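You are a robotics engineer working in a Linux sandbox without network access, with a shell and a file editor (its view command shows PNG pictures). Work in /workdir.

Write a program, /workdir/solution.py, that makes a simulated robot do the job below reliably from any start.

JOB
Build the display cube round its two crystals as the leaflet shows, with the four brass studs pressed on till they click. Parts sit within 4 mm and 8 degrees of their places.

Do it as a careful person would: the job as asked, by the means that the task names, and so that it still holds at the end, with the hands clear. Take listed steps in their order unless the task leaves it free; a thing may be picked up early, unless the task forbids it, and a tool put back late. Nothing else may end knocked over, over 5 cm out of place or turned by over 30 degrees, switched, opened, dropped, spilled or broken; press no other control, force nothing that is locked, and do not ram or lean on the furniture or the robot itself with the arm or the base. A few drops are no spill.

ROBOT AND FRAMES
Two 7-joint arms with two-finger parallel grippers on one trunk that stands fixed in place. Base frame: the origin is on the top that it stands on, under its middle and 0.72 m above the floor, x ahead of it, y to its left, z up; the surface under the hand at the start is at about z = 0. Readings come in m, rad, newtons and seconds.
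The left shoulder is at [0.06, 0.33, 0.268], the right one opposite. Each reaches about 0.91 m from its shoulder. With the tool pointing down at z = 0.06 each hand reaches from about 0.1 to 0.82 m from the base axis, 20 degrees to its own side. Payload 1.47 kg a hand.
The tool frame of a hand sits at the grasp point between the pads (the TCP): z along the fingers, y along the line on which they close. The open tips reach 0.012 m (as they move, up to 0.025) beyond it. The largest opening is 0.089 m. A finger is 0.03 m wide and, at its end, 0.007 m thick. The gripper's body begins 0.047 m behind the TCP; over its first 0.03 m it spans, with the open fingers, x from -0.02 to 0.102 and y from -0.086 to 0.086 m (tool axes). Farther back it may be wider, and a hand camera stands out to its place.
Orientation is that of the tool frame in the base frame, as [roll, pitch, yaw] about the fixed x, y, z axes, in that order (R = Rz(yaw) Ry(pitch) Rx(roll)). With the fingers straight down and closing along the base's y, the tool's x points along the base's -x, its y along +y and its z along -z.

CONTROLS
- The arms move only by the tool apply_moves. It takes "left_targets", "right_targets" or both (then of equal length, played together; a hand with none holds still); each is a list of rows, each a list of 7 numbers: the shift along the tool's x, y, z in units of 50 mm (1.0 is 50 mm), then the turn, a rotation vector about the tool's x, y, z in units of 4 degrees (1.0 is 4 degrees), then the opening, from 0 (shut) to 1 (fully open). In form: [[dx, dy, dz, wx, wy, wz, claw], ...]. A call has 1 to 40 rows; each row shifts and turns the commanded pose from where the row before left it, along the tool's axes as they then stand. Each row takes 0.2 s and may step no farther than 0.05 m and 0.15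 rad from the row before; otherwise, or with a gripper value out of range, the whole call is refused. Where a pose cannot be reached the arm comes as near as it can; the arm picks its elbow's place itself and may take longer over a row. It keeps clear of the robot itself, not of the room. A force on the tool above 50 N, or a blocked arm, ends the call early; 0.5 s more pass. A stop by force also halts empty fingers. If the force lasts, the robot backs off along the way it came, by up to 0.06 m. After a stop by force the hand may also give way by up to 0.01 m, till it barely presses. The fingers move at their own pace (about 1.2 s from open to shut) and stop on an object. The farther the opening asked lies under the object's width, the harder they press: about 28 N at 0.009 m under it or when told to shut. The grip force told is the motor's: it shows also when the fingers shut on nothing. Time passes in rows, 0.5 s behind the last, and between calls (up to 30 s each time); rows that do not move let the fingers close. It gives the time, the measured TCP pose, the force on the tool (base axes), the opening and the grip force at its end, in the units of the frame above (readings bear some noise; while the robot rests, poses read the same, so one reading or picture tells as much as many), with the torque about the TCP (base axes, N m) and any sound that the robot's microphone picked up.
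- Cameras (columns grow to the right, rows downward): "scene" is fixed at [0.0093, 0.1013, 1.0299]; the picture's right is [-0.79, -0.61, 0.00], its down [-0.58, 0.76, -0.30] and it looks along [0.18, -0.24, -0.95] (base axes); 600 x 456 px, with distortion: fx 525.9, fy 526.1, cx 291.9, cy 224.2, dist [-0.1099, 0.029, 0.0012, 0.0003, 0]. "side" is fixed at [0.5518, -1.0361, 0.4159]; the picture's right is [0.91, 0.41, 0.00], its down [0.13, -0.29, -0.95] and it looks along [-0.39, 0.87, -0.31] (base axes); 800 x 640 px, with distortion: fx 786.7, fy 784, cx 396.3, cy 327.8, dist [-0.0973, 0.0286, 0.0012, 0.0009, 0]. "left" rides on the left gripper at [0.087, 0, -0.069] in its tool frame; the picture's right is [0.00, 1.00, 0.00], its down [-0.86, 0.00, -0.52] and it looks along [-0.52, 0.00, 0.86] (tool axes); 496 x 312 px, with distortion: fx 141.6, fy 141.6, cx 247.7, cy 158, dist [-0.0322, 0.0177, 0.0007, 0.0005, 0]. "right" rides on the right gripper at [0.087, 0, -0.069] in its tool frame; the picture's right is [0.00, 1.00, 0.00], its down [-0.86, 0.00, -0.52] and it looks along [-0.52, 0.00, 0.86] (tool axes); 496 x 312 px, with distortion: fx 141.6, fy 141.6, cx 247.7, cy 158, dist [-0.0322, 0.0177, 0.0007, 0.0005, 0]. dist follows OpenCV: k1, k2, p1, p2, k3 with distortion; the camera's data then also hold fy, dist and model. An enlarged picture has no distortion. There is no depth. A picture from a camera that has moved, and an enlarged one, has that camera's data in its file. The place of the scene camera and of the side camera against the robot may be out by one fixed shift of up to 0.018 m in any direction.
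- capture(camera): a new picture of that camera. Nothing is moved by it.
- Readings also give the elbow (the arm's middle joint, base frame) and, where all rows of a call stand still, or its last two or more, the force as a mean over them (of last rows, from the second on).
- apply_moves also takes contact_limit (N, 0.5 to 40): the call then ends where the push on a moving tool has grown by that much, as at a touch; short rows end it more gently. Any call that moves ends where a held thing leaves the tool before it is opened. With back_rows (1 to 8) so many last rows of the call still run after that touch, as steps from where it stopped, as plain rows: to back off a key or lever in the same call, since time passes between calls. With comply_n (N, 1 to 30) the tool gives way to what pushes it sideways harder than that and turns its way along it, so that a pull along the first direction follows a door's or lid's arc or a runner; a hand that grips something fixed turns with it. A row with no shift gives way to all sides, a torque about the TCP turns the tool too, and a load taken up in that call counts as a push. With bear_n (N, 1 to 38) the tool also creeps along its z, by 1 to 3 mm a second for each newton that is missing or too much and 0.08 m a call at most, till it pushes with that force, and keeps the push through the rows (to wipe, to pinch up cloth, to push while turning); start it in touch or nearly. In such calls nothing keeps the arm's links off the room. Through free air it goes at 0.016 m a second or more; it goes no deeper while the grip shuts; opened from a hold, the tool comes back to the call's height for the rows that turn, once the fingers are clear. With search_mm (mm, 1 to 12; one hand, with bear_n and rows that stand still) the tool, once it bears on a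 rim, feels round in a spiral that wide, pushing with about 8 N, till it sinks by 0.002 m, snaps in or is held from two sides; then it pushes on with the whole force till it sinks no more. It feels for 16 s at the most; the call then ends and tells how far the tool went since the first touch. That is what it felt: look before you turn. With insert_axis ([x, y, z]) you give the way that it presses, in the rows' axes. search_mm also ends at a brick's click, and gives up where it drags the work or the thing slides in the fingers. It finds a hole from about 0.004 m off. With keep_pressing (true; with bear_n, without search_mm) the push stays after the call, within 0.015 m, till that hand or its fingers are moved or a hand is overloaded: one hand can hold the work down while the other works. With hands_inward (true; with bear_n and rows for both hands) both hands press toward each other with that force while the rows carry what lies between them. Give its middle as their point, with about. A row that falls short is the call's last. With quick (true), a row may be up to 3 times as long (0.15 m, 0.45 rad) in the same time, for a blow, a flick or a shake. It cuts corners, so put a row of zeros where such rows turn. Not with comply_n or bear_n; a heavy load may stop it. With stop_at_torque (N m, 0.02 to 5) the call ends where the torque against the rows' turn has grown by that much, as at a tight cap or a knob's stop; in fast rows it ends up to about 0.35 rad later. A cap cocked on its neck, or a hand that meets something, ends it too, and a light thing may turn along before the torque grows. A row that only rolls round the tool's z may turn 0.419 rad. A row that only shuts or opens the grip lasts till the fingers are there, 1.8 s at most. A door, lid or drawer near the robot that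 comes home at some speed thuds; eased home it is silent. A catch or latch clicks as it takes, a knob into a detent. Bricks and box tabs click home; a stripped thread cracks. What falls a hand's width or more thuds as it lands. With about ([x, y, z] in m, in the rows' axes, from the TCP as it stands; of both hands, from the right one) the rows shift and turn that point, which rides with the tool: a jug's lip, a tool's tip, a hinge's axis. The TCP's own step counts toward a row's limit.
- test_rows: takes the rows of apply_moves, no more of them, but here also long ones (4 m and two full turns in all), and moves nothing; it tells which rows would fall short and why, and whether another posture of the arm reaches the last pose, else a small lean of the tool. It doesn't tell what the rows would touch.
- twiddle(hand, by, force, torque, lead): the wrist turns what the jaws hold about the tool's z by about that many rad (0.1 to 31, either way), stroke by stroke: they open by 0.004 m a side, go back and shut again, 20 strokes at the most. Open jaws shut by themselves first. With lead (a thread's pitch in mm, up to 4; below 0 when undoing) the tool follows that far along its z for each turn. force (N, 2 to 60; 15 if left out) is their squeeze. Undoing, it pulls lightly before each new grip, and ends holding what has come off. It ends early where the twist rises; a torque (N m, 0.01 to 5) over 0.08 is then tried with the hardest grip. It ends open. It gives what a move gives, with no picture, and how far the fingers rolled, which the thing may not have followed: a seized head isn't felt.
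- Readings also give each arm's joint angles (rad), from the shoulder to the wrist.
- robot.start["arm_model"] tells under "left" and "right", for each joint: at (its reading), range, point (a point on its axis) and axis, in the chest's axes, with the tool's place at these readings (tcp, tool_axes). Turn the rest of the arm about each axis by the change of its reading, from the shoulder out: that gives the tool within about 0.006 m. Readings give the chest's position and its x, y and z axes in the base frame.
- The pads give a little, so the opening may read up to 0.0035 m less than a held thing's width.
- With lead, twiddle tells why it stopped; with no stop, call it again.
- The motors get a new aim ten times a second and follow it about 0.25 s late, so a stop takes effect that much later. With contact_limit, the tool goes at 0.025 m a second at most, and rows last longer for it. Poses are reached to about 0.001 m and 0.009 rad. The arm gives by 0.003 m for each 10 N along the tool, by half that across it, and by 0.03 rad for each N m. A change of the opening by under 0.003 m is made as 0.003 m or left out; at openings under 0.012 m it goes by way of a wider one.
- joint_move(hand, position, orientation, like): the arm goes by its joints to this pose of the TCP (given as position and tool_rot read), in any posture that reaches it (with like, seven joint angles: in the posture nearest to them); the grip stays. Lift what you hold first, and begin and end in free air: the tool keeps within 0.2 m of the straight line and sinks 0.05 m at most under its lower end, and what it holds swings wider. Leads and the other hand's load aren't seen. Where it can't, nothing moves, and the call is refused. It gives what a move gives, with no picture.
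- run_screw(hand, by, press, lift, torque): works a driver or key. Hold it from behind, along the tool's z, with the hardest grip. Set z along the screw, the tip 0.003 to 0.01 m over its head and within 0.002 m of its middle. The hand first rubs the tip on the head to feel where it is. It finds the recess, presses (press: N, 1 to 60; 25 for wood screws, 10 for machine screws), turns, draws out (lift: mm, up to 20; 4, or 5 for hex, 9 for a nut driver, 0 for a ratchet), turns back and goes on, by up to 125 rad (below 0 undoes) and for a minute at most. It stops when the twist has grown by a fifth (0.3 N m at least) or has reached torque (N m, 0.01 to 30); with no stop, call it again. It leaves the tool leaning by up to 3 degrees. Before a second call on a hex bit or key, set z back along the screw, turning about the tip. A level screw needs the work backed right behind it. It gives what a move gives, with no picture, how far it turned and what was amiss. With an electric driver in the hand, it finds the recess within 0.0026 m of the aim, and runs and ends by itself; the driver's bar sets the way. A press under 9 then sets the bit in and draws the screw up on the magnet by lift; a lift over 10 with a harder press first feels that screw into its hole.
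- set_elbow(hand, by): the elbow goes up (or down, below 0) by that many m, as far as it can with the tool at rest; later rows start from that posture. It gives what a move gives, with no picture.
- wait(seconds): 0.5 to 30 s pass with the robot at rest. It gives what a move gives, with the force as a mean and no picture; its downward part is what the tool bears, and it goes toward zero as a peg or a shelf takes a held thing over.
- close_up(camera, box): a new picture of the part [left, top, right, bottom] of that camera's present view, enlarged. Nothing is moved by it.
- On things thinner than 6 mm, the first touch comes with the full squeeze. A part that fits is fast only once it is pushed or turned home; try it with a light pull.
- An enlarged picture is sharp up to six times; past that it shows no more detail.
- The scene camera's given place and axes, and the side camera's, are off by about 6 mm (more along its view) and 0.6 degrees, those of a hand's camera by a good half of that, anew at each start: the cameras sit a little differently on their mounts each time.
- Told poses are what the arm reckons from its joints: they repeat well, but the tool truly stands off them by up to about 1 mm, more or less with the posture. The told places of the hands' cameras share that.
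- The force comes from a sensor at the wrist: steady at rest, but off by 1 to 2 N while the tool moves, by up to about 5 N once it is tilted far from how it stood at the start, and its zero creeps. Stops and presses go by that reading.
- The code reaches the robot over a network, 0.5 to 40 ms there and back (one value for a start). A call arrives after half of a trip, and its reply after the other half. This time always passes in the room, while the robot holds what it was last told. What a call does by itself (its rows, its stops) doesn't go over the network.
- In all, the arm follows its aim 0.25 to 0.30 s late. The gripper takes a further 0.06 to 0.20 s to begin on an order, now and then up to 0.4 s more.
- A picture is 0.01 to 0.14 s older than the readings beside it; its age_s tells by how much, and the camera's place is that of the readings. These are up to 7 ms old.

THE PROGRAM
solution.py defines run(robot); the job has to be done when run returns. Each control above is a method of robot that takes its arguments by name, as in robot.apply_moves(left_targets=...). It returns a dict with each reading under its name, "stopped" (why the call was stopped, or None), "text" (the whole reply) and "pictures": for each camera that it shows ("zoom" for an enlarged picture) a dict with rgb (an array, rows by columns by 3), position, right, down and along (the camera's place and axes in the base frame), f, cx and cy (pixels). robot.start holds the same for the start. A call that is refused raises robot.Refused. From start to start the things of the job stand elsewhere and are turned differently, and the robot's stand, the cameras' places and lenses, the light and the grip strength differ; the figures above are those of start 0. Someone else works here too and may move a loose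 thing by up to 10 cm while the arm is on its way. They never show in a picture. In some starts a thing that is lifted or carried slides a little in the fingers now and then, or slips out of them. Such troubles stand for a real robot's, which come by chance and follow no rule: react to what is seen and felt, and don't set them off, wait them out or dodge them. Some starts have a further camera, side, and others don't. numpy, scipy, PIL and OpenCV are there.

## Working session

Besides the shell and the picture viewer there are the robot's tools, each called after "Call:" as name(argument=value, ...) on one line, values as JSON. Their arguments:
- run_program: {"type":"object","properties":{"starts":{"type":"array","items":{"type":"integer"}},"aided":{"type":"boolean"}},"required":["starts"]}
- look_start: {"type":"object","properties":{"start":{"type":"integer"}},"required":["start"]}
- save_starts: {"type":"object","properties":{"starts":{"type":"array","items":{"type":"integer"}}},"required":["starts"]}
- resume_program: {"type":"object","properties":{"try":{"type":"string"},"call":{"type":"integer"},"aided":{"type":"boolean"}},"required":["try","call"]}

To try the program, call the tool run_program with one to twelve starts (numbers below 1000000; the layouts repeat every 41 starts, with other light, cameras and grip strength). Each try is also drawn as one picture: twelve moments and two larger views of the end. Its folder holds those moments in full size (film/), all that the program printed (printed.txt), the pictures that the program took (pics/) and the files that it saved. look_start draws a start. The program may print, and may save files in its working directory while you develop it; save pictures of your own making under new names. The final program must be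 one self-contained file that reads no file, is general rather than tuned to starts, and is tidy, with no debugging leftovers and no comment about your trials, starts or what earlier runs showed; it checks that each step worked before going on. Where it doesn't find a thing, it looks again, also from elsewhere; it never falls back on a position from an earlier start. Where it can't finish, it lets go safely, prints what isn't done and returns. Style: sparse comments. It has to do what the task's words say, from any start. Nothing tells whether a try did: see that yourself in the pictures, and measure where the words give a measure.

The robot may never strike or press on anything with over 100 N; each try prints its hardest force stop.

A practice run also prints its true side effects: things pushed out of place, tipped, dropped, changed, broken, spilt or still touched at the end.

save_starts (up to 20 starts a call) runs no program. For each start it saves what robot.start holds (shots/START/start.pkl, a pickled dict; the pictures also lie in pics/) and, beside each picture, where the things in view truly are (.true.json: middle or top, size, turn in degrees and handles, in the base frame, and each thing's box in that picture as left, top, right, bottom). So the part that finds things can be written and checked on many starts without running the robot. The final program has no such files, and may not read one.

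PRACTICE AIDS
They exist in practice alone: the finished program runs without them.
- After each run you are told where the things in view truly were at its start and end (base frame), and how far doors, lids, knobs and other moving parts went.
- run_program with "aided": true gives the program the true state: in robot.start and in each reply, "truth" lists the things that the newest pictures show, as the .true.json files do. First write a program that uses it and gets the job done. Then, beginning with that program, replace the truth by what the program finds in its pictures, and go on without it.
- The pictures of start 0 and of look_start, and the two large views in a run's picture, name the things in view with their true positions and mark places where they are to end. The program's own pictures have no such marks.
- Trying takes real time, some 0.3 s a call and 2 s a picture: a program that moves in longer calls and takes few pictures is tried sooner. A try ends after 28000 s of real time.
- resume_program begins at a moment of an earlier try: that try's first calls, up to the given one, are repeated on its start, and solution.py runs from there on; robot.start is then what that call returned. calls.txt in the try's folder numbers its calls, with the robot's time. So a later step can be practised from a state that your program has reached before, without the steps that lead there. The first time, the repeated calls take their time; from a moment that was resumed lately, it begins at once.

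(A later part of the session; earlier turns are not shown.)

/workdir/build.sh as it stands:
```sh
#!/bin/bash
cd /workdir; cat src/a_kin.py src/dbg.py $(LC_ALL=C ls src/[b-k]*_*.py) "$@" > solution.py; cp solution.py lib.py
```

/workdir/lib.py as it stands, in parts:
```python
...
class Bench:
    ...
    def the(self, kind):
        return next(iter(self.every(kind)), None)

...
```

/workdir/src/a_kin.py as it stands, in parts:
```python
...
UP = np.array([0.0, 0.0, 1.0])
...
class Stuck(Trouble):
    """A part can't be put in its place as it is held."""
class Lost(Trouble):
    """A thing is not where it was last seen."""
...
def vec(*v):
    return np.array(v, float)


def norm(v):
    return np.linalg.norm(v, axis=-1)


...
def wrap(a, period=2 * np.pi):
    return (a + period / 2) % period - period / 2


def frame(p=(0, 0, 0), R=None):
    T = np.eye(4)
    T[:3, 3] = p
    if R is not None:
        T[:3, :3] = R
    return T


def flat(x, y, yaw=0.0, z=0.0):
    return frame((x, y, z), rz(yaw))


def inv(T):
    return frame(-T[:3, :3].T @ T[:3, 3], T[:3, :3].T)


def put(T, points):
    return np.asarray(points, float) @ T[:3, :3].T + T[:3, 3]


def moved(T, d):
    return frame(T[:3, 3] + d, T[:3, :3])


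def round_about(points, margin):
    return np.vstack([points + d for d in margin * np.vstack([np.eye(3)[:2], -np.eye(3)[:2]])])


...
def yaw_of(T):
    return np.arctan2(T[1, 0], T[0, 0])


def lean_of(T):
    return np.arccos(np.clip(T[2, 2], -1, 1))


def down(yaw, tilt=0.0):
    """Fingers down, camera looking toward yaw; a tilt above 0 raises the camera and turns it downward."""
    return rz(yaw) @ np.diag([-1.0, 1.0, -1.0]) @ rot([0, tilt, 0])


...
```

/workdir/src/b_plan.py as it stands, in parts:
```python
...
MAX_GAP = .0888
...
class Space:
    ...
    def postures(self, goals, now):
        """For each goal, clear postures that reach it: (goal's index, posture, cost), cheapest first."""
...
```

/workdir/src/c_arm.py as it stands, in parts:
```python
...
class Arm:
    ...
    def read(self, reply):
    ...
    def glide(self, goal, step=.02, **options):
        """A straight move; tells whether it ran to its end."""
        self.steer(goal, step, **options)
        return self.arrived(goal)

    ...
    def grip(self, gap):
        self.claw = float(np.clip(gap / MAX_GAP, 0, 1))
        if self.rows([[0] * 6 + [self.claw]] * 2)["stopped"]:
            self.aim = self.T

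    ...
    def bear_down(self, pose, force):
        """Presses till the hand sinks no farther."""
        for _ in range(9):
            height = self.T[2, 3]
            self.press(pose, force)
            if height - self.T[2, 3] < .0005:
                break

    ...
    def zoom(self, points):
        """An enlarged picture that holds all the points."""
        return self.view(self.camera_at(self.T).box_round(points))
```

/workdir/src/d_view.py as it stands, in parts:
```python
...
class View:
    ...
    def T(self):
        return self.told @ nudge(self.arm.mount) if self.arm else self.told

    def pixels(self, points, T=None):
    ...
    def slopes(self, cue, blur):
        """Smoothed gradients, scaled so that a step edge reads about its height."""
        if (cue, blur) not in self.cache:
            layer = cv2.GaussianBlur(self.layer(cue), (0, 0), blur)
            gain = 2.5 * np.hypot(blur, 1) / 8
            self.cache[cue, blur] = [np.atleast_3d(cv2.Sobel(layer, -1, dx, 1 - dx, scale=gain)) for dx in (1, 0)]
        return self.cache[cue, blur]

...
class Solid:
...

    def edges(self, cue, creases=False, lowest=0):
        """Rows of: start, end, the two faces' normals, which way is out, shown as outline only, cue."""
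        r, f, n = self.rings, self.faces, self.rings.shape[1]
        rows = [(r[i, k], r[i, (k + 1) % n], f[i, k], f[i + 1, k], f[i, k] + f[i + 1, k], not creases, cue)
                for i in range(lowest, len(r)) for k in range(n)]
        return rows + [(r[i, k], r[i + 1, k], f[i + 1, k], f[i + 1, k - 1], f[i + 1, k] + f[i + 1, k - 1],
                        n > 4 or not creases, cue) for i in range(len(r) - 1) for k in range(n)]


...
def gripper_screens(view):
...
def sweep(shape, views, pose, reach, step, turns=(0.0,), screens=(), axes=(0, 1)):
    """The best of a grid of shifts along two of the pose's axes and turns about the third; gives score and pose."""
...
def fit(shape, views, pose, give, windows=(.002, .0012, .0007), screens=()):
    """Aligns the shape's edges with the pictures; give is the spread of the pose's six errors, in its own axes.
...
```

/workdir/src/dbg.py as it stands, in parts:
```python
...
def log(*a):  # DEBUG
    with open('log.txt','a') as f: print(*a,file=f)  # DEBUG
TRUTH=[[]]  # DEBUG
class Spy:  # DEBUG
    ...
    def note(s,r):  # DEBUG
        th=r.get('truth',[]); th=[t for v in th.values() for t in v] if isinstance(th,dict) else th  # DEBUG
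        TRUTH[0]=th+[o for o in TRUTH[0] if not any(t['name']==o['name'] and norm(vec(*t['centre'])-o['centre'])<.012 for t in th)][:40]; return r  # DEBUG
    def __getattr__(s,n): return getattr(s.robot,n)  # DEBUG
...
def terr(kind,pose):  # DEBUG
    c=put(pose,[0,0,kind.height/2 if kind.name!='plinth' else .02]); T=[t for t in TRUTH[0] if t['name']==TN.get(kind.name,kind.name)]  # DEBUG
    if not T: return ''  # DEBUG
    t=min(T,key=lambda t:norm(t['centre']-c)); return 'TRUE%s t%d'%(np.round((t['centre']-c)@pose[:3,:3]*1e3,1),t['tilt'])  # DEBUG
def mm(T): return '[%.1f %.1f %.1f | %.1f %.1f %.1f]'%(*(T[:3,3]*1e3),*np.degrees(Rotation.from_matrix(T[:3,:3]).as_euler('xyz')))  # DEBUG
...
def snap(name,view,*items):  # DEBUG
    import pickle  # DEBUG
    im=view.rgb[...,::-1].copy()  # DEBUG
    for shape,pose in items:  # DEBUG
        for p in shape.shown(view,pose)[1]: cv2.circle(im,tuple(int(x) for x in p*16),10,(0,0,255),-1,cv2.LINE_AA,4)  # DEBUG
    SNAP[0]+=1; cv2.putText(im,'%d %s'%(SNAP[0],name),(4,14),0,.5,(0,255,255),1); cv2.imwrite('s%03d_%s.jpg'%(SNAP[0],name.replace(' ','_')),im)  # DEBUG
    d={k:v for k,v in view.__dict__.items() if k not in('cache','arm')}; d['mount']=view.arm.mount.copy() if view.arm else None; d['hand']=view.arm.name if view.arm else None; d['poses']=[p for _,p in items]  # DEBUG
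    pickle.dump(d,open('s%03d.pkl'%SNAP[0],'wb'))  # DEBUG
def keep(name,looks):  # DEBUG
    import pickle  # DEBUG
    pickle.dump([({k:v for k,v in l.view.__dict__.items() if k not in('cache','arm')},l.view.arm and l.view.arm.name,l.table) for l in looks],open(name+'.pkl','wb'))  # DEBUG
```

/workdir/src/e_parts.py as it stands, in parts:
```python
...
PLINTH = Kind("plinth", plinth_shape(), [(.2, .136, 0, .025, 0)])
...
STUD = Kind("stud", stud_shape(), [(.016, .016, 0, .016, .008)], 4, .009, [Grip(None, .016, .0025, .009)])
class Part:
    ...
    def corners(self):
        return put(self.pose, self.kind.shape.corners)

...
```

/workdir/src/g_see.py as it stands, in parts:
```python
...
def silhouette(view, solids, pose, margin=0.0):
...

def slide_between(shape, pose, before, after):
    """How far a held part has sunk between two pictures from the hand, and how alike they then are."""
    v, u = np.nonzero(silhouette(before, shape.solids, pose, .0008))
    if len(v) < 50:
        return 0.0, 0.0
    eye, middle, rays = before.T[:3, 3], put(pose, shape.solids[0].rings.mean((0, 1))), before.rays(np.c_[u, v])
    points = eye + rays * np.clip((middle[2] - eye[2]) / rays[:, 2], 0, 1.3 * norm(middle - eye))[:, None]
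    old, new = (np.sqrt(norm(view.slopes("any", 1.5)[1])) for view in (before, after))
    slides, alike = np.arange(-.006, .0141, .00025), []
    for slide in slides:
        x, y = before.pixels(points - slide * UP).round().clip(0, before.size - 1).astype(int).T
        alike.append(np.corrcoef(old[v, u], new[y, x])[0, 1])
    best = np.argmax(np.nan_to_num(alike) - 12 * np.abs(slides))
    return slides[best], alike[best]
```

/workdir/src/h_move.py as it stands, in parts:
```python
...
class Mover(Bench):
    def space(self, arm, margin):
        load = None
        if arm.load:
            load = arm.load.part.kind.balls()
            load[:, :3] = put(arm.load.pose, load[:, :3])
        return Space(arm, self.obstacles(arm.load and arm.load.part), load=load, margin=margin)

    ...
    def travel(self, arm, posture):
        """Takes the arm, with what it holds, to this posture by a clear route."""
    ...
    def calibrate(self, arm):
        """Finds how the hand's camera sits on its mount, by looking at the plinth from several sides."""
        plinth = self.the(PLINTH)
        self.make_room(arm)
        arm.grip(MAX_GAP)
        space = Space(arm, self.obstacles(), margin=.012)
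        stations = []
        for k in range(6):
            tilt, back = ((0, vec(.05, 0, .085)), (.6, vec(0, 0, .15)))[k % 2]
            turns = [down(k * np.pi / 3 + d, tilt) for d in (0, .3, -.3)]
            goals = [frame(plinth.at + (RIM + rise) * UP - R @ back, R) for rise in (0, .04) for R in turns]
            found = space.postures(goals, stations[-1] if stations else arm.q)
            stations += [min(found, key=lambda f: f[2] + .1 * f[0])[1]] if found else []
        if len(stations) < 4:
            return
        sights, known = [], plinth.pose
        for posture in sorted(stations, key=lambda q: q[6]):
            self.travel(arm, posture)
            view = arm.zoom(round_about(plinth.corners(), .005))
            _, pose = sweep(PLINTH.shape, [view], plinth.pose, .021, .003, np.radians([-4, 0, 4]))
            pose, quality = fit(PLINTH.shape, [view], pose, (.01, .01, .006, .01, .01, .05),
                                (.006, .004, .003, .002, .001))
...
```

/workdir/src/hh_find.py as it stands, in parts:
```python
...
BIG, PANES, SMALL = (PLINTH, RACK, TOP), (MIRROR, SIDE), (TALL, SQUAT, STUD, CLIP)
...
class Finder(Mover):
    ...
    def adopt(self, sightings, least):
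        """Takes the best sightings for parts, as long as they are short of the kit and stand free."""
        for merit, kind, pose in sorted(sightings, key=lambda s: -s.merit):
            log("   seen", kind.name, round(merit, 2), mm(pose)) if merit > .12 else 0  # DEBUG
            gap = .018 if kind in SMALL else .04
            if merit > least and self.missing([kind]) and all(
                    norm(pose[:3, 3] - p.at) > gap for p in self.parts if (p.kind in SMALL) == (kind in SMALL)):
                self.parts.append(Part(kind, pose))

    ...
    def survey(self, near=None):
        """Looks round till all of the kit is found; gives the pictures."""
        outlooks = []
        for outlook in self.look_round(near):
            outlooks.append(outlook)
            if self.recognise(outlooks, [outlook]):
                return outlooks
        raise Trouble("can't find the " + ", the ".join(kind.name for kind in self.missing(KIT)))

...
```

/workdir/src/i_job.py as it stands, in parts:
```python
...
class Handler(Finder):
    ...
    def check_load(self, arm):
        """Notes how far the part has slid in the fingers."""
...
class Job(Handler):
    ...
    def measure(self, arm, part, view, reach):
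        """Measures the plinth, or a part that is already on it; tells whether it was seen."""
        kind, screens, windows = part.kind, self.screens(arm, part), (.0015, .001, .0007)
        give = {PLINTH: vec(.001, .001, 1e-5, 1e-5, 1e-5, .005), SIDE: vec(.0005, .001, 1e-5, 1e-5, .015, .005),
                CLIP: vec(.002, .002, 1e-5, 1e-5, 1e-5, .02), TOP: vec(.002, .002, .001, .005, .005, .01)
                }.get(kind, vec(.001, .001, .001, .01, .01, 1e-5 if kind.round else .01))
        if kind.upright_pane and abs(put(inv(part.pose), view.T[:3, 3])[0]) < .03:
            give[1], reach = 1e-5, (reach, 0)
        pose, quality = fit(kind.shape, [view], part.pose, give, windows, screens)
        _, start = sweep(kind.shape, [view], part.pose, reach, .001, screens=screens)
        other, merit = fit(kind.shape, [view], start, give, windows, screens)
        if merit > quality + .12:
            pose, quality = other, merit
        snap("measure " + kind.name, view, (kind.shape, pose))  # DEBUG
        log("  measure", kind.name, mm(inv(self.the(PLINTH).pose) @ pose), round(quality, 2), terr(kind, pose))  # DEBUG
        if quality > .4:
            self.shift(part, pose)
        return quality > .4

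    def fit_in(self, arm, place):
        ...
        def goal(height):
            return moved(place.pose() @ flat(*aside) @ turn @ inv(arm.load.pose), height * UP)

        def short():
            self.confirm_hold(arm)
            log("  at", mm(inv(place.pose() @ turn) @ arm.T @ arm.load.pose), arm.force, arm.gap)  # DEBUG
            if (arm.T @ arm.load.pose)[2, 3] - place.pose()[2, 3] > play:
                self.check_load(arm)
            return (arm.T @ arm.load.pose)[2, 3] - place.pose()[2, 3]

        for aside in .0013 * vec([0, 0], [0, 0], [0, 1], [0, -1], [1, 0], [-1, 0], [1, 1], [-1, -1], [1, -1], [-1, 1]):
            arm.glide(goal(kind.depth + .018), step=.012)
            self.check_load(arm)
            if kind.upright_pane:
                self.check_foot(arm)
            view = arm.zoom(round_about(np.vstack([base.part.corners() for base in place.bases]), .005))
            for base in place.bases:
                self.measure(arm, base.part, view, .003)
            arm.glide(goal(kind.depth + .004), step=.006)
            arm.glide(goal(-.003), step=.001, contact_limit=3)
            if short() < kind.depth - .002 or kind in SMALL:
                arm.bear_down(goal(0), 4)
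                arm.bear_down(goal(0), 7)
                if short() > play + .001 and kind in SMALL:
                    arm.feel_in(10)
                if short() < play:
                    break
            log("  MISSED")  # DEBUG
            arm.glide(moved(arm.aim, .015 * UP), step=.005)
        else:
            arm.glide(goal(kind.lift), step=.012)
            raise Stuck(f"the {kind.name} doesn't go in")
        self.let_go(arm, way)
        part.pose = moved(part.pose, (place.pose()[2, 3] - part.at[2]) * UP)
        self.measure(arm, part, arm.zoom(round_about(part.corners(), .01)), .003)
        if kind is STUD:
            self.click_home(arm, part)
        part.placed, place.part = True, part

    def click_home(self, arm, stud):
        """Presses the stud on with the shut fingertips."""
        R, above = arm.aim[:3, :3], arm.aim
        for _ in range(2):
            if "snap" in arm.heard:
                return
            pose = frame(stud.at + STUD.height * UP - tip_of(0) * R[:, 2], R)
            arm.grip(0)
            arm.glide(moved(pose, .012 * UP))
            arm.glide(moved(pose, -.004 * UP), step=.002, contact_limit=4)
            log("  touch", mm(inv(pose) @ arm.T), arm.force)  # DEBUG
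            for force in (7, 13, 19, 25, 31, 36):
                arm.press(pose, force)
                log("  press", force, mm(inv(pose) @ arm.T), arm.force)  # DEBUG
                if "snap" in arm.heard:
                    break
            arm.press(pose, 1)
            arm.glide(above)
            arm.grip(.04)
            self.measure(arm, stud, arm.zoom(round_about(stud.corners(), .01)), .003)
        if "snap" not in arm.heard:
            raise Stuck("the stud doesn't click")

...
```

```bash
cd /workdir && python3 - <<'EOF'
import re
def sub(f,a,b,n=1):
    s=open(f).read(); assert s.count(a)>=1,(f,a); open(f,'w').write(s.replace(a,b,n))
s=open('src/g_see.py').read()
i=s.index('def slide_between')
s=s[:i]+'''def slide_between(shape, pose, before, after):
    """How far a held part has sunk between two pictures from the hand, and how alike they then are."""
    fingers = silhouette(before, [solid for solid, _ in gripper_screens(before)[1:]], before.tool, .0008)
    v, u = 2 * np.array(np.nonzero((silhouette(before, shape.solids, pose, .0008) & ~fingers)[::2, ::2]))
    if len(v) < 50:
        return 0.0, 0.0
    eye, rays = before.T[:3, 3], before.rays(np.c_[u, v])
    depth = np.min([solid.depths(put(inv(pose), eye), rays @ pose[:3, :3]) for solid in shape.solids], 0)
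    hit = depth < 1
    u, v, points = u[hit], v[hit], eye + rays[hit] * depth[hit, None]
    old, new = (np.sqrt(norm(view.slopes("any", 1.5)[1])) for view in (before, after))
    slides, alike = np.arange(-.004, .0201, .00025), []
    for slide in slides:
        x, y = before.pixels(points - slide * UP).round().clip(0, before.size - 1).astype(int).T
        alike.append(np.corrcoef(old[v, u], new[y, x])[0, 1])
    best = np.argmax(np.nan_to_num(alike) - 5 * np.abs(slides))
    return slides[best], alike[best]
'''
open('src/g_see.py','w').write(s)
sub('src/d_view.py','''    def edges(self, cue, creases''','''    def depths(self, eye, rays):
        """How far along each ray the body, a little grown, begins; 9 for a miss."""
        rate = rays @ self.normals.T
        t = (self.offsets + .0008 - eye @ self.normals.T) / np.where(np.abs(rate) < 1e-9, 1e-9, rate)
        enter, leave = np.where(rate < 0, t, 0).max(1), np.where(rate > 0, t, 9).min(1)
        return np.where(enter < leave, enter, 9)

    def edges(self, cue, creases''')
sub('src/h_move.py','''        for k in range(6):
            tilt, back = ((0, vec(.05, 0, .085)), (.6, vec(0, 0, .15)))[k % 2]
            turns = [down(k * np.pi / 3 + d, tilt) for d in (0, .3, -.3)]
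''','''        near, over, far = (0, vec(.05, 0, .085)), (.6, vec(0, 0, .15)), (.3, vec(-.05, 0, .29))
        for k, (tilt, back) in enumerate((near, over, far, near, over, near, far, over)):
            turns = [down(k * np.pi / 4 + d, tilt) for d in (0, .3, -.3)]
''')
sub('src/h_move.py','if len(stations) < 4:','if len(stations) < 5:')
sub('src/i_job.py','''            arm.glide(goal(kind.depth + .018), step=.012)
            self.check_load(arm)''','''            arm.glide(goal(kind.depth + .018), contact_limit=6)
            self.check_load(arm)''')
sub('src/i_job.py','''            arm.glide(goal(kind.depth + .004), step=.006)
            arm.glide(goal(-.003), step=.001, contact_limit=3)
            if short() < kind.depth - .002 or kind in SMALL:
                arm.bear_down(goal(0), 4)
                arm.bear_down(goal(0), 7)
''','''            arm.glide(goal(kind.depth + .016), step=.006)
            arm.glide(goal(-.003), step=.001, contact_limit=3)
            if kind.upright_pane:
                if short() < kind.depth - .004:
                    arm.bear_down(goal(0), 3)
                    break
            elif short() < kind.depth - .002 or kind in SMALL:
                arm.bear_down(goal(0), 4)
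                arm.bear_down(goal(0), 7)
''')
sub('src/i_job.py','''        self.measure(arm, part, arm.zoom(round_about(part.corners(), .01)), .003)
        if kind is STUD:
''','''        self.measure(arm, part, arm.zoom(round_about(part.corners(), .01)), .003)
        if kind.upright_pane:
            self.inspect(arm, part, place)
        if kind is STUD:
''')
sub('src/i_job.py','''    def click_home(self''','''    def inspect(self, arm, pane, place):
        """Looks at a pane from the side, to see that it stands square in its channel and where along it."""
        plinth = self.the(PLINTH)
        sides = [down(yaw_of(pane.pose) + a + b, tilt) for b in (0, .4, -.4) for tilt in (0, .3) for a in (0, np.pi)]
        goals = [frame(pane.at + .06 * UP - R @ vec(.06, 0, .145), R) for R in sides]
        found = self.space(arm, .012).postures(goals, arm.q)
        if not found:
            return
        arm.grip(MAX_GAP)
        self.travel(arm, min(found, key=lambda f: f[2] + .05 * f[0])[1])
        self.measure(arm, plinth, arm.zoom(plinth.corners()), .003)
        view, shape, screens = arm.zoom(round_about(pane.corners(), .015)), pane.kind.shape, self.screens(arm)
        seat = place.pose() @ flat(0, 0, np.pi * (abs(wrap(yaw_of(pane.pose) - yaw_of(place.pose()))) > 1))
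        pose, quality = fit(shape, [view], seat, (.0003, .002, 1e-5, 1e-5, .015, .005), screens=screens)
        _, start = sweep(shape, [view], moved(seat, .011 * UP), .012, .002, np.radians(range(-14, 15, 2)), screens, (1, 2))
        other, merit = fit(shape, [view], start, (.0003, .002, .002, .03, .01, .005), (.003, .002, .001, .0007), screens)
        snap("inspect", view, (shape, pose))  # DEBUG
        log("  inspect", mm(inv(seat) @ pose), round(quality, 2), terr(pane.kind, pose), mm(inv(seat) @ other), round(merit, 2))  # DEBUG
        if merit > max(quality + .15, .45) and (lean_of(other) > .05 or other[2, 3] > seat[2, 3] + .005):
            pane.pose = other
            raise Stuck(f"the {pane.kind.name} isn't down in its channel")
        if quality < .4:
            raise Lost(pane)
        pane.pose = pose

    def click_home(self''')
sub('src/dbg.py','''        TRUTH[0]=th+[o for''','''        TRUTH[0]=th+[dict(o,old=1) for''')
sub('src/dbg.py','''return 'TRUE%s t%d'%(np.round((t['centre']-c)@pose[:3,:3]*1e3,1),t['tilt'])''','''return '%s%s t%d'%('OLD' if 'old' in t else 'TRUE',np.round((t['centre']-c)@pose[:3,:3]*1e3,1),t['tilt'])''')
sub('src/hh_find.py','''            outlooks.append(outlook)
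''','''            outlooks.append(outlook)
            keep("look_%d" % self.arms[0].other.reply["time"] + "_%d" % self.arms[0].reply["time"], [outlook[0], *outlook[1]]) if near is not None else 0  # DEBUG
''')
sub('src/hh_find.py','''            log("   seen", kind.name, round(merit, 2), mm(pose)) if merit > .12 else 0  # DEBUG''','''            log("   seen", kind.name, round(merit, 2), mm(pose)) if merit > .12 and self.lost and kind is self.lost.kind else 0  # DEBUG''')
EOF
./build.sh && python3 -c "import lib" && cat lg.sh && sed -n 1,60p off.py
```

```text
#!/bin/bash
sed -E 's/: the force on the tool changed.*//; s/stopped in row ([0-9]+) \((left|right) hand\)/stop\1/; s/-0\.0\b/0/g; s/\b0\.0\b/0/g; s/ +/ /g; s/\[ /[/g' /workdir/runs/$1/log.txt | cut -c1-${W:-170}
import time,sys
from dev import *
import lib
from lib import *
class R: pass
NAMES={'cube plinth':PLINTH,'tall crystal':TALL,'squat crystal':SQUAT,'mirror pane':MIRROR,'side pane':SIDE,'chrome clip':CLIP,'top pane':TOP,'brass stud':STUD,'display cube leaflet':SHEET,'pane holder':RACK}
def true_parts(th):
    P=[]
    for t in th:
        k=NAMES.get(t['name'])
        if k is None or any(p.kind is k and norm(p.at[:2]-t['centre'][:2])<.005 for p in P): continue
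        P.append(Part(k,flat(*t['centre'][:2],np.radians(t['yaw'])+(np.pi/2 if k is MIRROR else 0),t['foot_top_z'][0])))
    g=lambda k:[p for p in P if p.kind is k]
    if not g(RACK):
        m=g(MIRROR)[0]; d=m.pose[:3,0]*np.sign(m.pose[:3,0]@(m.at-g(SIDE)[0].at)); c=m.at-.1*d
        P.append(Part(RACK,flat(c[0],c[1],np.arctan2(d[1],d[0])-np.pi/2)))
    return P
def bench(s,cls=None):
    r=R(); r.start=start(s); b=(cls or Bench)(r); b.parts=true_parts(truth(s)); b.builders=list(b.arms)
    if not b.the(SHEET): b.parts.append(Part(SHEET,flat(.596,round((b.the(RACK).at[1]*.5+b.the(TOP).at[1]*.5)-.02,1),-np.pi/2)))
    return b
def places(b):
    P=b.the(PLINTH).pose
    o=[(TALL,flat(-RING_X,RING_Y,0,FLOOR)),(SQUAT,flat(RING_X,RING_Y,0,FLOOR)),(MIRROR,flat(0,BACK_Y,np.pi/2,FLOOR))]+[(SIDE,flat(x,0,0,FLOOR)) for x in(-SIDE_X,SIDE_X)]
    o+=[(CLIP,flat(x,y,0,.118)) for x in(-SIDE_X,SIDE_X) for y in(-TAB_Y,TAB_Y)]+[(TOP,flat(0,0,0,.134))]+[(STUD,flat(x,y,0,.139)) for x in(-SIDE_X,SIDE_X) for y in(-TAB_Y,TAB_Y)]
    return [(k,P@T) for k,T in o]
if __name__=='__main__':
  for s in map(int,sys.argv[1:]):
    b=bench(s); t0=time.time(); out=[]
    for a in b.arms: a.q=b.resting(a)
    for k,T in places(b):
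        p=[p for p in b.every(k) if not p.placed][0]
        try: w,spot=b.plan(p,T); tag=('' if spot is None else '*')+('!' if w.opening-w.grip.width<.01 else '')+('p' if w.grip in k.spare_grips else '')
        except Trouble: w=None
        out.append(f"{k.name[:2]}:{tag}{w.arm.name[0].upper()}{w.tilt if w.tilt else ''}" if w else f"{k.name[:2]}:FAIL{p.at[:2].round(3)}")
        p.pose,p.placed=T,True
    print(s,' '.join(out),'%.0fs'%(time.time()-t0),flush=True)
def kept(run,s,n,b):
    arms={a.name:a for a in b.arms}; out=[]
    for d,hand,table in pickle.load(open(f'/workdir/runs/{run:03d}_start{s}/look{n}.pkl','rb')):
        v=View.__new__(View); v.__dict__.update(d); v.cache={}; v.arm=arms.get(hand); op=v.open
        l=Look(v,vec([0,0,9,0]),table); v.open=op; out.append(l)
    return out
```

```bash
cd /workdir && python3 - <<'EOF'
s=open('src/i_job.py').read()
s=s.replace('''        if quality < .4:
            raise Lost(pane)
        pane.pose = pose
''','''        if quality > .4:
            pane.pose = pose
''')
open('src/i_job.py','w').write(s)
EOF
./build.sh
```

```text
(no output)
```

Call:
run_program(starts=[0,4], aided=true)

```text
start 0: the program ran to its end; ended at 798 s after 616 calls; force stops 0; side effects: none; picture: runs/018_start0/film.png
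truly, at the start (base frame, m): cube plinth middle [0.277, -0.088, 0.02], turned -176.0 degrees; tall crystal middle [0.207, -0.242, 0.035], turned -75.0 degrees; squat crystal middle [0.434, 0.014, 0.022], turned 76.0 degrees; mirror pane middle [0.33, 0.161, 0.066], turned -83.0 degrees; side pane middle [0.176, 0.183, 0.065], turned -83.0 degrees; side pane middle [0.186, 0.104, 0.065], turned -83.0 degrees; chrome clip middle [0.073, -0.163, 0.015], turned 109.0 degrees; chrome clip middle [0.148, -0.245, 0.015], turned -45.0 degrees; chrome clip middle [0.249, -0.514, 0.015], turned 155.0 degrees; chrome clip middle [0.207, -0.306, 0.015], turned -58.0 degrees; top pane middle [0.384, -0.351, 0.014], turned 89.0 degrees; brass stud middle [0.279, -0.436, 0.008], turned 59.0 degrees; brass stud middle [0.355, -0.199, 0.008], turned -135.0 degrees; brass stud middle [0.155, -0.317, 0.008], turned -16.0 degrees; brass stud middle [0.164, -0.358, 0.008], turned -150.0 degrees; display cube leaflet middle [0.587, -0.097, 0.133], turned -89.0 degrees
truly, at the end (base frame, m): cube plinth middle [0.277, -0.088, 0.02], turned -176.0 degrees; tall crystal middle [0.306, -0.077, 0.053], turned -102.0 degrees; squat crystal middle [0.245, -0.082, 0.04], turned 80.0 degrees; mirror pane middle [0.281, -0.144, 0.074], turned -176.0 degrees; side pane middle [0.199, -0.094, 0.073], turned 4.0 degrees; side pane middle [0.354, -0.083, 0.073], turned -176.0 degrees; chrome clip middle [0.201, -0.125, 0.133], turned -176.0 degrees; chrome clip middle [0.352, -0.051, 0.133], turned 4.0 degrees; chrome clip middle [0.196, -0.062, 0.133], turned 4.0 degrees; chrome clip middle [0.357, -0.115, 0.133], turned -176.0 degrees; top pane middle [0.277, -0.087, 0.148], turned -176.0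 degrees; brass stud middle [0.279, -0.436, 0.008], turned 59.0 degrees; brass stud middle [0.352, -0.051, 0.147], turned -130.0 degrees; brass stud middle [0.155, -0.317, 0.008], turned -16.0 degrees; brass stud middle [0.164, -0.358, 0.008], turned -150.0 degrees
stopped: the stud is not where it was
not done: stud, stud, stud

start 4: the program ran to its end; ended at 58 s after 54 calls; force stops 0; side effects: none; picture: runs/018_start4/film.png
truly, at the start (base frame, m): cube plinth middle [0.266, 0.317, 0.02], turned -80.0 degrees; tall crystal middle [0.436, 0.268, 0.035], turned -169.0 degrees; squat crystal middle [0.426, 0.439, 0.022], turned 134.0 degrees; mirror pane middle [0.337, 0.575, 0.066], turned -84.0 degrees; side pane middle [0.183, 0.599, 0.065], turned -84.0 degrees; side pane middle [0.192, 0.519, 0.065], turned -84.0 degrees; chrome clip middle [0.146, 0.259, 0.015], turned 180.0 degrees; chrome clip middle [0.105, 0.075, 0.015], turned -62.0 degrees; chrome clip middle [0.364, 0.16, 0.015], turned -157.0 degrees; chrome clip middle [0.22, 0.062, 0.015], turned -44.0 degrees; top pane middle [0.365, 0.018, 0.014], turned 0.0 degrees; brass stud middle [0.437, 0.321, 0.008], turned 0.0 degrees; brass stud middle [0.23, -0.083, 0.008], turned -96.0 degrees; brass stud middle [0.258, 0.124, 0.008], turned 61.0 degrees; brass stud middle [0.105, 0.204, 0.008], turned -76.0 degrees; display cube leaflet middle [0.582, 0.303, 0.133], turned -90.0 degrees
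truly, at the end (base frame, m): cube plinth middle [0.266, 0.317, 0.02], turned -80.0 degrees; tall crystal middle [0.436, 0.268, 0.035], turned -169.0 degrees; squat crystal middle [0.426, 0.439, 0.022], turned 134.0 degrees; mirror pane middle [0.337, 0.575, 0.066], turned -84.0 degrees; side pane middle [0.183, 0.599, 0.065], turned -84.0 degrees; side pane middle [0.192, 0.519, 0.065], turned -84.0 degrees; chrome clip middle [0.146, 0.259, 0.015], turned 180.0 degrees; chrome clip middle [0.105, 0.075, 0.015], turned -62.0 degrees; chrome clip middle [0.364, 0.16, 0.015], turned -157.0 degrees; chrome clip middle [0.22, 0.062, 0.015], turned -44.0 degrees; top pane middle [0.365, 0.018, 0.014], turned 0.0 degrees; brass stud middle [0.437, 0.321, 0.008], turned 0.0 degrees; brass stud middle [0.23, -0.083, 0.008], turned -96.0 degrees; brass stud middle [0.258, 0.124, 0.008], turned 61.0 degrees; brass stud middle [0.105, 0.204, 0.008], turned -76.0 degrees; short branch middle [0.232, -0.552, 0.037], turned -90.0 degrees
stopped: no hand can take the tall crystal
not done: tall crystal, squat crystal, mirror, side pane, side pane, clip, clip, clip, clip, top pane, stud, stud, stud, stud
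```

```bash
cd /workdir; W=230 ./lg.sh 018_start4 | head -50; echo ------; W=170 ./lg.sh 018_start0 | grep -n -E "pick|inspect|LOST|TROUBLE|DROPPED|MISSED|REFUSED|SWING|TRUTH|mount|reviewed|heard" | head -90
```

```text
outlook right [348.2 79.0 379.7 | -165.5 -0.3 91.2] 7 432 3.5
outlook left [340.5 599.4 379.2 | -165.5 0 91.0] 5 227 9.4
outlook left [227.9 78.6 379.5 | -165.3 0 -88.9] 9 101 21.9
surveyed ('le', '') ('pl', 'TRUE[1.5 5.7 -0. ] t0') ('to', 'TRUE[4.8 2.7 0.5] t0') ('ra', 'OLD[3.1 3.9 -0. ] t0') ('mi', 'TRUE[4.4 -3.5 -0. ] t0') ('si', 'TRUE[3.7 3.7 0.5] t0') ('si', 'TRUE[4.2 4.4 0.5] t0') ('st', 'TRUE[6.5 1.3 
cal left [271.1 318.8 -2.3 | -0.1 -0.1 -79.5] 0.92
cal left [267.1 320.8 -4.8 | 0 0 -79.6] 0.98
cal left [264.3 321.1 -3.6 | 0 -0.2 -79.5] 0.88
cal left [266.5 314.1 -3.1 | 0.1 0.2 -79.6] 0.91
cal left [268.0 315.2 -5.1 | 0 0.1 -79.4] 0.99
mount [-1.1083 -5.4151 -4.6098 -6.7551 0.2691 -0.9687 -2.8171 -2.0399 -0.593 -0.1579 -1.3836 -0.5196] 0.2777019521031462 0.7254263562574342
bias [0. 0. -0.5931] [265.5 317.6 0 | 0 0 -79.4]
leaflet [585.6 303.4 0 | 0 0 -89.0] [582.1 306.0 0 | 0 0 -89.1] 0.8780487804878049
reviewed ('le', '') ('pl', 'TRUE[0.7 0.4 0. ] t0') ('to', 'TRUE[0.2 -1. 0.5] t0') ('ra', 'OLD[-0.3 -0.6 -0. ] t0') ('mi', 'TRUE[-0.1 -1.1 -0. ] t0') ('si', 'TRUE[-0.2 -0.4 0.5] t0') ('si', 'TRUE[0.3 -0.5 0.5] t0') ('st', 'TRUE[6.5
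------
12:mount [0.7833 1.7195 -4.5702 2.5935 1.4677 1.6382 -1.561 -0.0003 -0.5754 -0.3789 3.1917 -1.1371] 0.3612871518409416 1.0403208649488358
22:mount [0.1335 1.2961 0.977 -6.3263 -2.0206 3.7654 -0.7497 -3.998 -0.0984 -4.5738 2.9807 -5.3011] 0.254914957553909 0.8012913892632139
25:reviewed ('le', '') ('pl', 'TRUE[-2.5 0.6 0. ] t0') ('to', 'TRUE[-1.9 -1.2 0.5] t0') ('ra', 'TRUE[1.6 0.9 -0. ] t0') ('mi', 'TRUE[0.7 -0.8 -0. ] t0') ('si', 'TRUE[1.6 0.1
26:pick tall crystal left -0.3 0.0285 0.016 relay 80.9
28:pick tall crystal left -0.3 0.0285 0.016 relay 99.3
35:pick tall crystal left 0 0.0285 0.016 121.2
47:pick squat crystal left 0 0.0375 0.016 151.1
59:pick mirror left 0 0.005 0.016 183.5
71: inspect [0 0.4 0 | 0 -0.1 -0.2] 0.3 TRUE[1.3 2. -0. ] t0 [0 -7.8 -0.7 | -6.1 0 0] 0.29
72:pick side pane right 0 0.005 0.016 227.8
84: inspect [-0.2 0.3 0 | 0 0 0] 0.59 TRUE[-1.5 0.8 0.5] t0 [-0.1 0.5 1.3 | 0 -0.1 0] 0.62
85:pick side pane right -0.25 0.005 0.016 280.8
96: MISSED
102: MISSED
109: inspect [0 0.4 0 | 0 -0.1 -0.1] 0.61 TRUE[2.5 -1. 0.5] t0 [-0.1 0.3 2.5 | -0.1 0 -0.1] 0.68
110:pick clip left 0.8 0.005 0.016 relay 338.9
117:pick clip left 0 0.0132 0.016 373.6
129:pick clip left -0.3 0.0132 0.016 relay 406.0
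136:pick clip left 0 0.0132 0.016 434.8
148:pick clip left 0.3 0.0132 0.016 relay 464.0
153:SWING OFF None [0.9906 0.4972 -0.0624 1.3081 0.1672 1.0355 -2.1784] [0.953 0.499 -0.012 1.3 0.136 1.042 -2.161]
156:pick clip left 0 0.0132 0.016 499.9
168:pick clip right -0.2 0.0132 0.016 530.3
173:REFUSED it found no way there; nothing moved [1.031 0.534 -1.632 2.25 0.407 1.826 0.094] [1.1014 0.0497 -0.8147 2.2172 0.1648 1.7099 -0.1864]
174:SWING OFF None [1.1014 0.0497 -0.8147 2.2172 0.1648 1.7099 -0.1864] [1.717 0.3 -1.491 2.208 0.302 1.763 -0.389]
175:REFUSED it found no way there; nothing moved [1.96 0.271 -1.759 2.114 0.264 1.922 -0.354] [1.5832 -0.0992 -0.8901 2.2593 0.0802 1.635 -0.3818]
176:SWING OFF None [1.5832 -0.0992 -0.8901 2.2593 0.0802 1.635 -0.3818] [2.384 0.351 -1.796 2.244 0.321 1.714 -0.712]
186:pick top pane right 0 0.022 0.016 587.4
201:pick stud right -0.2 0.016 0.016 621.2
216: heard: snap
219:pick stud left 0.8 0.016 0.016 relay 667.6
222:LOST the stud is not where it was
223: TRUTH stud [((0.155, -0.317, 0.008), 0), ((0.164, -0.358, 0.008), 0), ((0.279, -0.436, 0.008), 0), ((0.352, -0.051, 0.147), 0)]
234:pick stud right 0.8 0.016 0.016 relay 693.5
235:REFUSED it found no way there; nothing moved [-1.157 0.705 1.487 2.218 0.024 2.101 -2.306] [-1.3085 1.0698 2.2066 2.2457 -0.2017 2.2816 -2.2655]
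236:SWING OFF None [-1.3085 1.0698 2.2066 2.2457 -0.2017 2.2816 -2.2655] [0.866 -0.515 -0.358 2.281 -0.117 2.145 -3.063]
239:LOST the stud is not where it was
240: TRUTH stud [((0.155, -0.317, 0.008), 0), ((0.164, -0.358, 0.008), 0), ((0.279, -0.436, 0.008), 0), ((0.352, -0.051, 0.147), 0)]
253:pick stud right 0.8 0.016 0.016 relay 731.5
254:REFUSED it found no way there; nothing moved [-2.201 1.253 1.768 2.583 -0.688 1.724 -1.998] [-2.1769 1.3922 1.6425 2.8027 -0.7146 1.7638 -1.9763]
255:SWING OFF None [-2.1769 1.3922 1.6425 2.8027 -0.7146 1.7638 -1.9763] [-2.203 1.293 1.702 2.758 -0.672 1.721 -2.023]
256:REFUSED it found no way there; nothing moved [-2.203 1.293 1.702 2.758 -0.672 1.721 -2.023] [-2.1769 1.3922 1.6425 2.8027 -0.7146 1.7638 -1.9763]
257:SWING OFF None [-2.1769 1.3922 1.6425 2.8027 -0.7146 1.7638 -1.9763] [-2.204 1.293 1.702 2.759 -0.672 1.721 -2.021]
258:REFUSED it found no way there; nothing moved [-2.204 1.293 1.702 2.759 -0.672 1.721 -2.021] [-2.1769 1.3922 1.6425 2.8027 -0.7146 1.7638 -1.9763]
259:SWING OFF None [-2.1769 1.3922 1.6425 2.8027 -0.7146 1.7638 -1.9763] [-2.204 1.293 1.703 2.761 -0.672 1.721 -2.021]
260:REFUSED it found no way there; nothing moved [-2.204 1.293 1.703 2.761 -0.672 1.721 -2.021] [-2.1769 1.3922 1.6425 2.8027 -0.7146 1.7638 -1.9763]
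261:SWING OFF None [-2.1769 1.3922 1.6425 2.8027 -0.7146 1.7638 -1.9763] [-2.204 1.293 1.703 2.761 -0.672 1.721 -2.021]
262:TROUBLE the right arm finds no way
263:pick stud right 0.8 0.016 0.016 relay 741.9
266:LOST the stud is not where it was
267: TRUTH stud [((0.155, -0.317, 0.008), 0), ((0.164, -0.358, 0.008), 0), ((0.279, -0.436, 0.008), 0), ((0.352, -0.051, 0.147), 0)]
280:pick stud right 0.8 0.016 0.016 relay 757.9
281:REFUSED it found no way there; nothing moved [0.784 0.763 -1.367 2.508 0.503 1.977 0.792] [1.5909 1.2351 -2.0421 2.6802 0.5049 2.1053 2.4093]
282:SWING OFF None [1.5909 1.2351 -2.0421 2.6802 0.5049 2.1053 2.4093] [1.295 1.381 -1.901 2.655 0.581 2.22 1.653]
283:REFUSED it found no way there; nothing moved [1.295 1.381 -1.901 2.655 0.581 2.22 1.653] [1.548 1.2402 -1.7212 2.7752 0.7966 1.9361 2.4159]
284:SWING OFF None [1.548 1.2402 -1.7212 2.7752 0.7966 1.9361 2.4159] [1.295 1.386 -1.901 2.656 0.581 2.225 1.662]
285:REFUSED it found no way there; nothing moved [1.295 1.386 -1.901 2.656 0.581 2.225 1.662] [1.548 1.2402 -1.7212 2.7752 0.7966 1.9361 2.4159]
286:SWING OFF None [1.548 1.2402 -1.7212 2.7752 0.7966 1.9361 2.4159] [1.295 1.386 -1.901 2.656 0.581 2.225 1.662]
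287:REFUSED it found no way there; nothing moved [1.295 1.386 -1.901 2.656 0.581 2.225 1.662] [1.548 1.2402 -1.7212 2.7752 0.7966 1.9361 2.4159]
288:SWING OFF None [1.548 1.2402 -1.7212 2.7752 0.7966 1.9361 2.4159] [1.295 1.386 -1.901 2.656 0.581 2.225 1.662]
289:TROUBLE the right arm finds no way
290:pick stud right 0.8 0.016 0.016 relay 770.9
291:REFUSED it found no way there; nothing moved [1.295 1.386 -1.901 2.656 0.581 2.225 1.662] [1.4999 1.5244 -1.6806 2.7436 0.8539 2.1386 2.2397]
292:SWING OFF None [1.4999 1.5244 -1.6806 2.7436 0.8539 2.1386 2.2397] [1.295 1.386 -1.901 2.656 0.581 2.225 1.662]
293:REFUSED it found no way there; nothing moved [1.295 1.386 -1.901 2.656 0.581 2.225 1.662] [1.4999 1.5244 -1.6806 2.7436 0.8539 2.1386 2.2397]
294:SWING OFF None [1.4999 1.5244 -1.6806 2.7436 0.8539 2.1386 2.2397] [1.295 1.386 -1.901 2.656 0.581 2.225 1.662]
295:REFUSED it found no way there; nothing moved [1.295 1.386 -1.901 2.656 0.581 2.225 1.662] [1.4999 1.5244 -1.6806 2.7436 0.8539 2.1386 2.2397]
296:SWING OFF None [1.4999 1.5244 -1.6806 2.7436 0.8539 2.1386 2.2397] [1.295 1.386 -1.901 2.656 0.581 2.225 1.662]
297:REFUSED it found no way there; nothing moved [1.295 1.386 -1.901 2.656 0.581 2.225 1.662] [1.4999 1.5244 -1.6806 2.7436 0.8539 2.1386 2.2397]
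298:SWING OFF None [1.4999 1.5244 -1.6806 2.7436 0.8539 2.1386 2.2397] [1.295 1.386 -1.901 2.656 0.581 2.225 1.662]
299:TROUBLE the right arm finds no way
300:pick stud right 1 0.016 0.016 relay 775.4
301:REFUSED it found no way there; nothing moved [1.295 1.386 -1.901 2.656 0.581 2.225 1.662] [1.0217 1.2814 -1.5636 2.7192 0.8369 2.1083 2.4139]
302:SWING OFF None [1.0217 1.2814 -1.5636 2.7192 0.8369 2.1083 2.4139] [1.295 1.386 -1.901 2.656 0.581 2.225 1.662]
303:REFUSED it found no way there; nothing moved [1.295 1.386 -1.901 2.656 0.581 2.225 1.662] [1.0217 1.2814 -1.5636 2.7192 0.8369 2.1083 2.4139]
304:SWING OFF None [1.0217 1.2814 -1.5636 2.7192 0.8369 2.1083 2.4139] [1.295 1.386 -1.901 2.656 0.581 2.225 1.662]
305:REFUSED it found no way there; nothing moved [1.295 1.386 -1.901 2.656 0.581 2.225 1.662] [1.0217 1.2814 -1.5636 2.7192 0.8369 2.1083 2.4139]
306:SWING OFF None [1.0217 1.2814 -1.5636 2.7192 0.8369 2.1083 2.4139] [1.295 1.386 -1.901 2.656 0.581 2.225 1.662]
307:REFUSED it found no way there; nothing moved [1.295 1.386 -1.901 2.656 0.581 2.225 1.662] [1.0217 1.2814 -1.5636 2.7192 0.8369 2.1083 2.4139]
308:SWING OFF None [1.0217 1.2814 -1.5636 2.7192 0.8369 2.1083 2.4139] [1.295 1.386 -1.901 2.656 0.581 2.225 1.662]
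309:TROUBLE the right arm finds no way
310:pick stud right 1 0.016 0.016 relay 780.0
313:LOST the stud is not where it was
```

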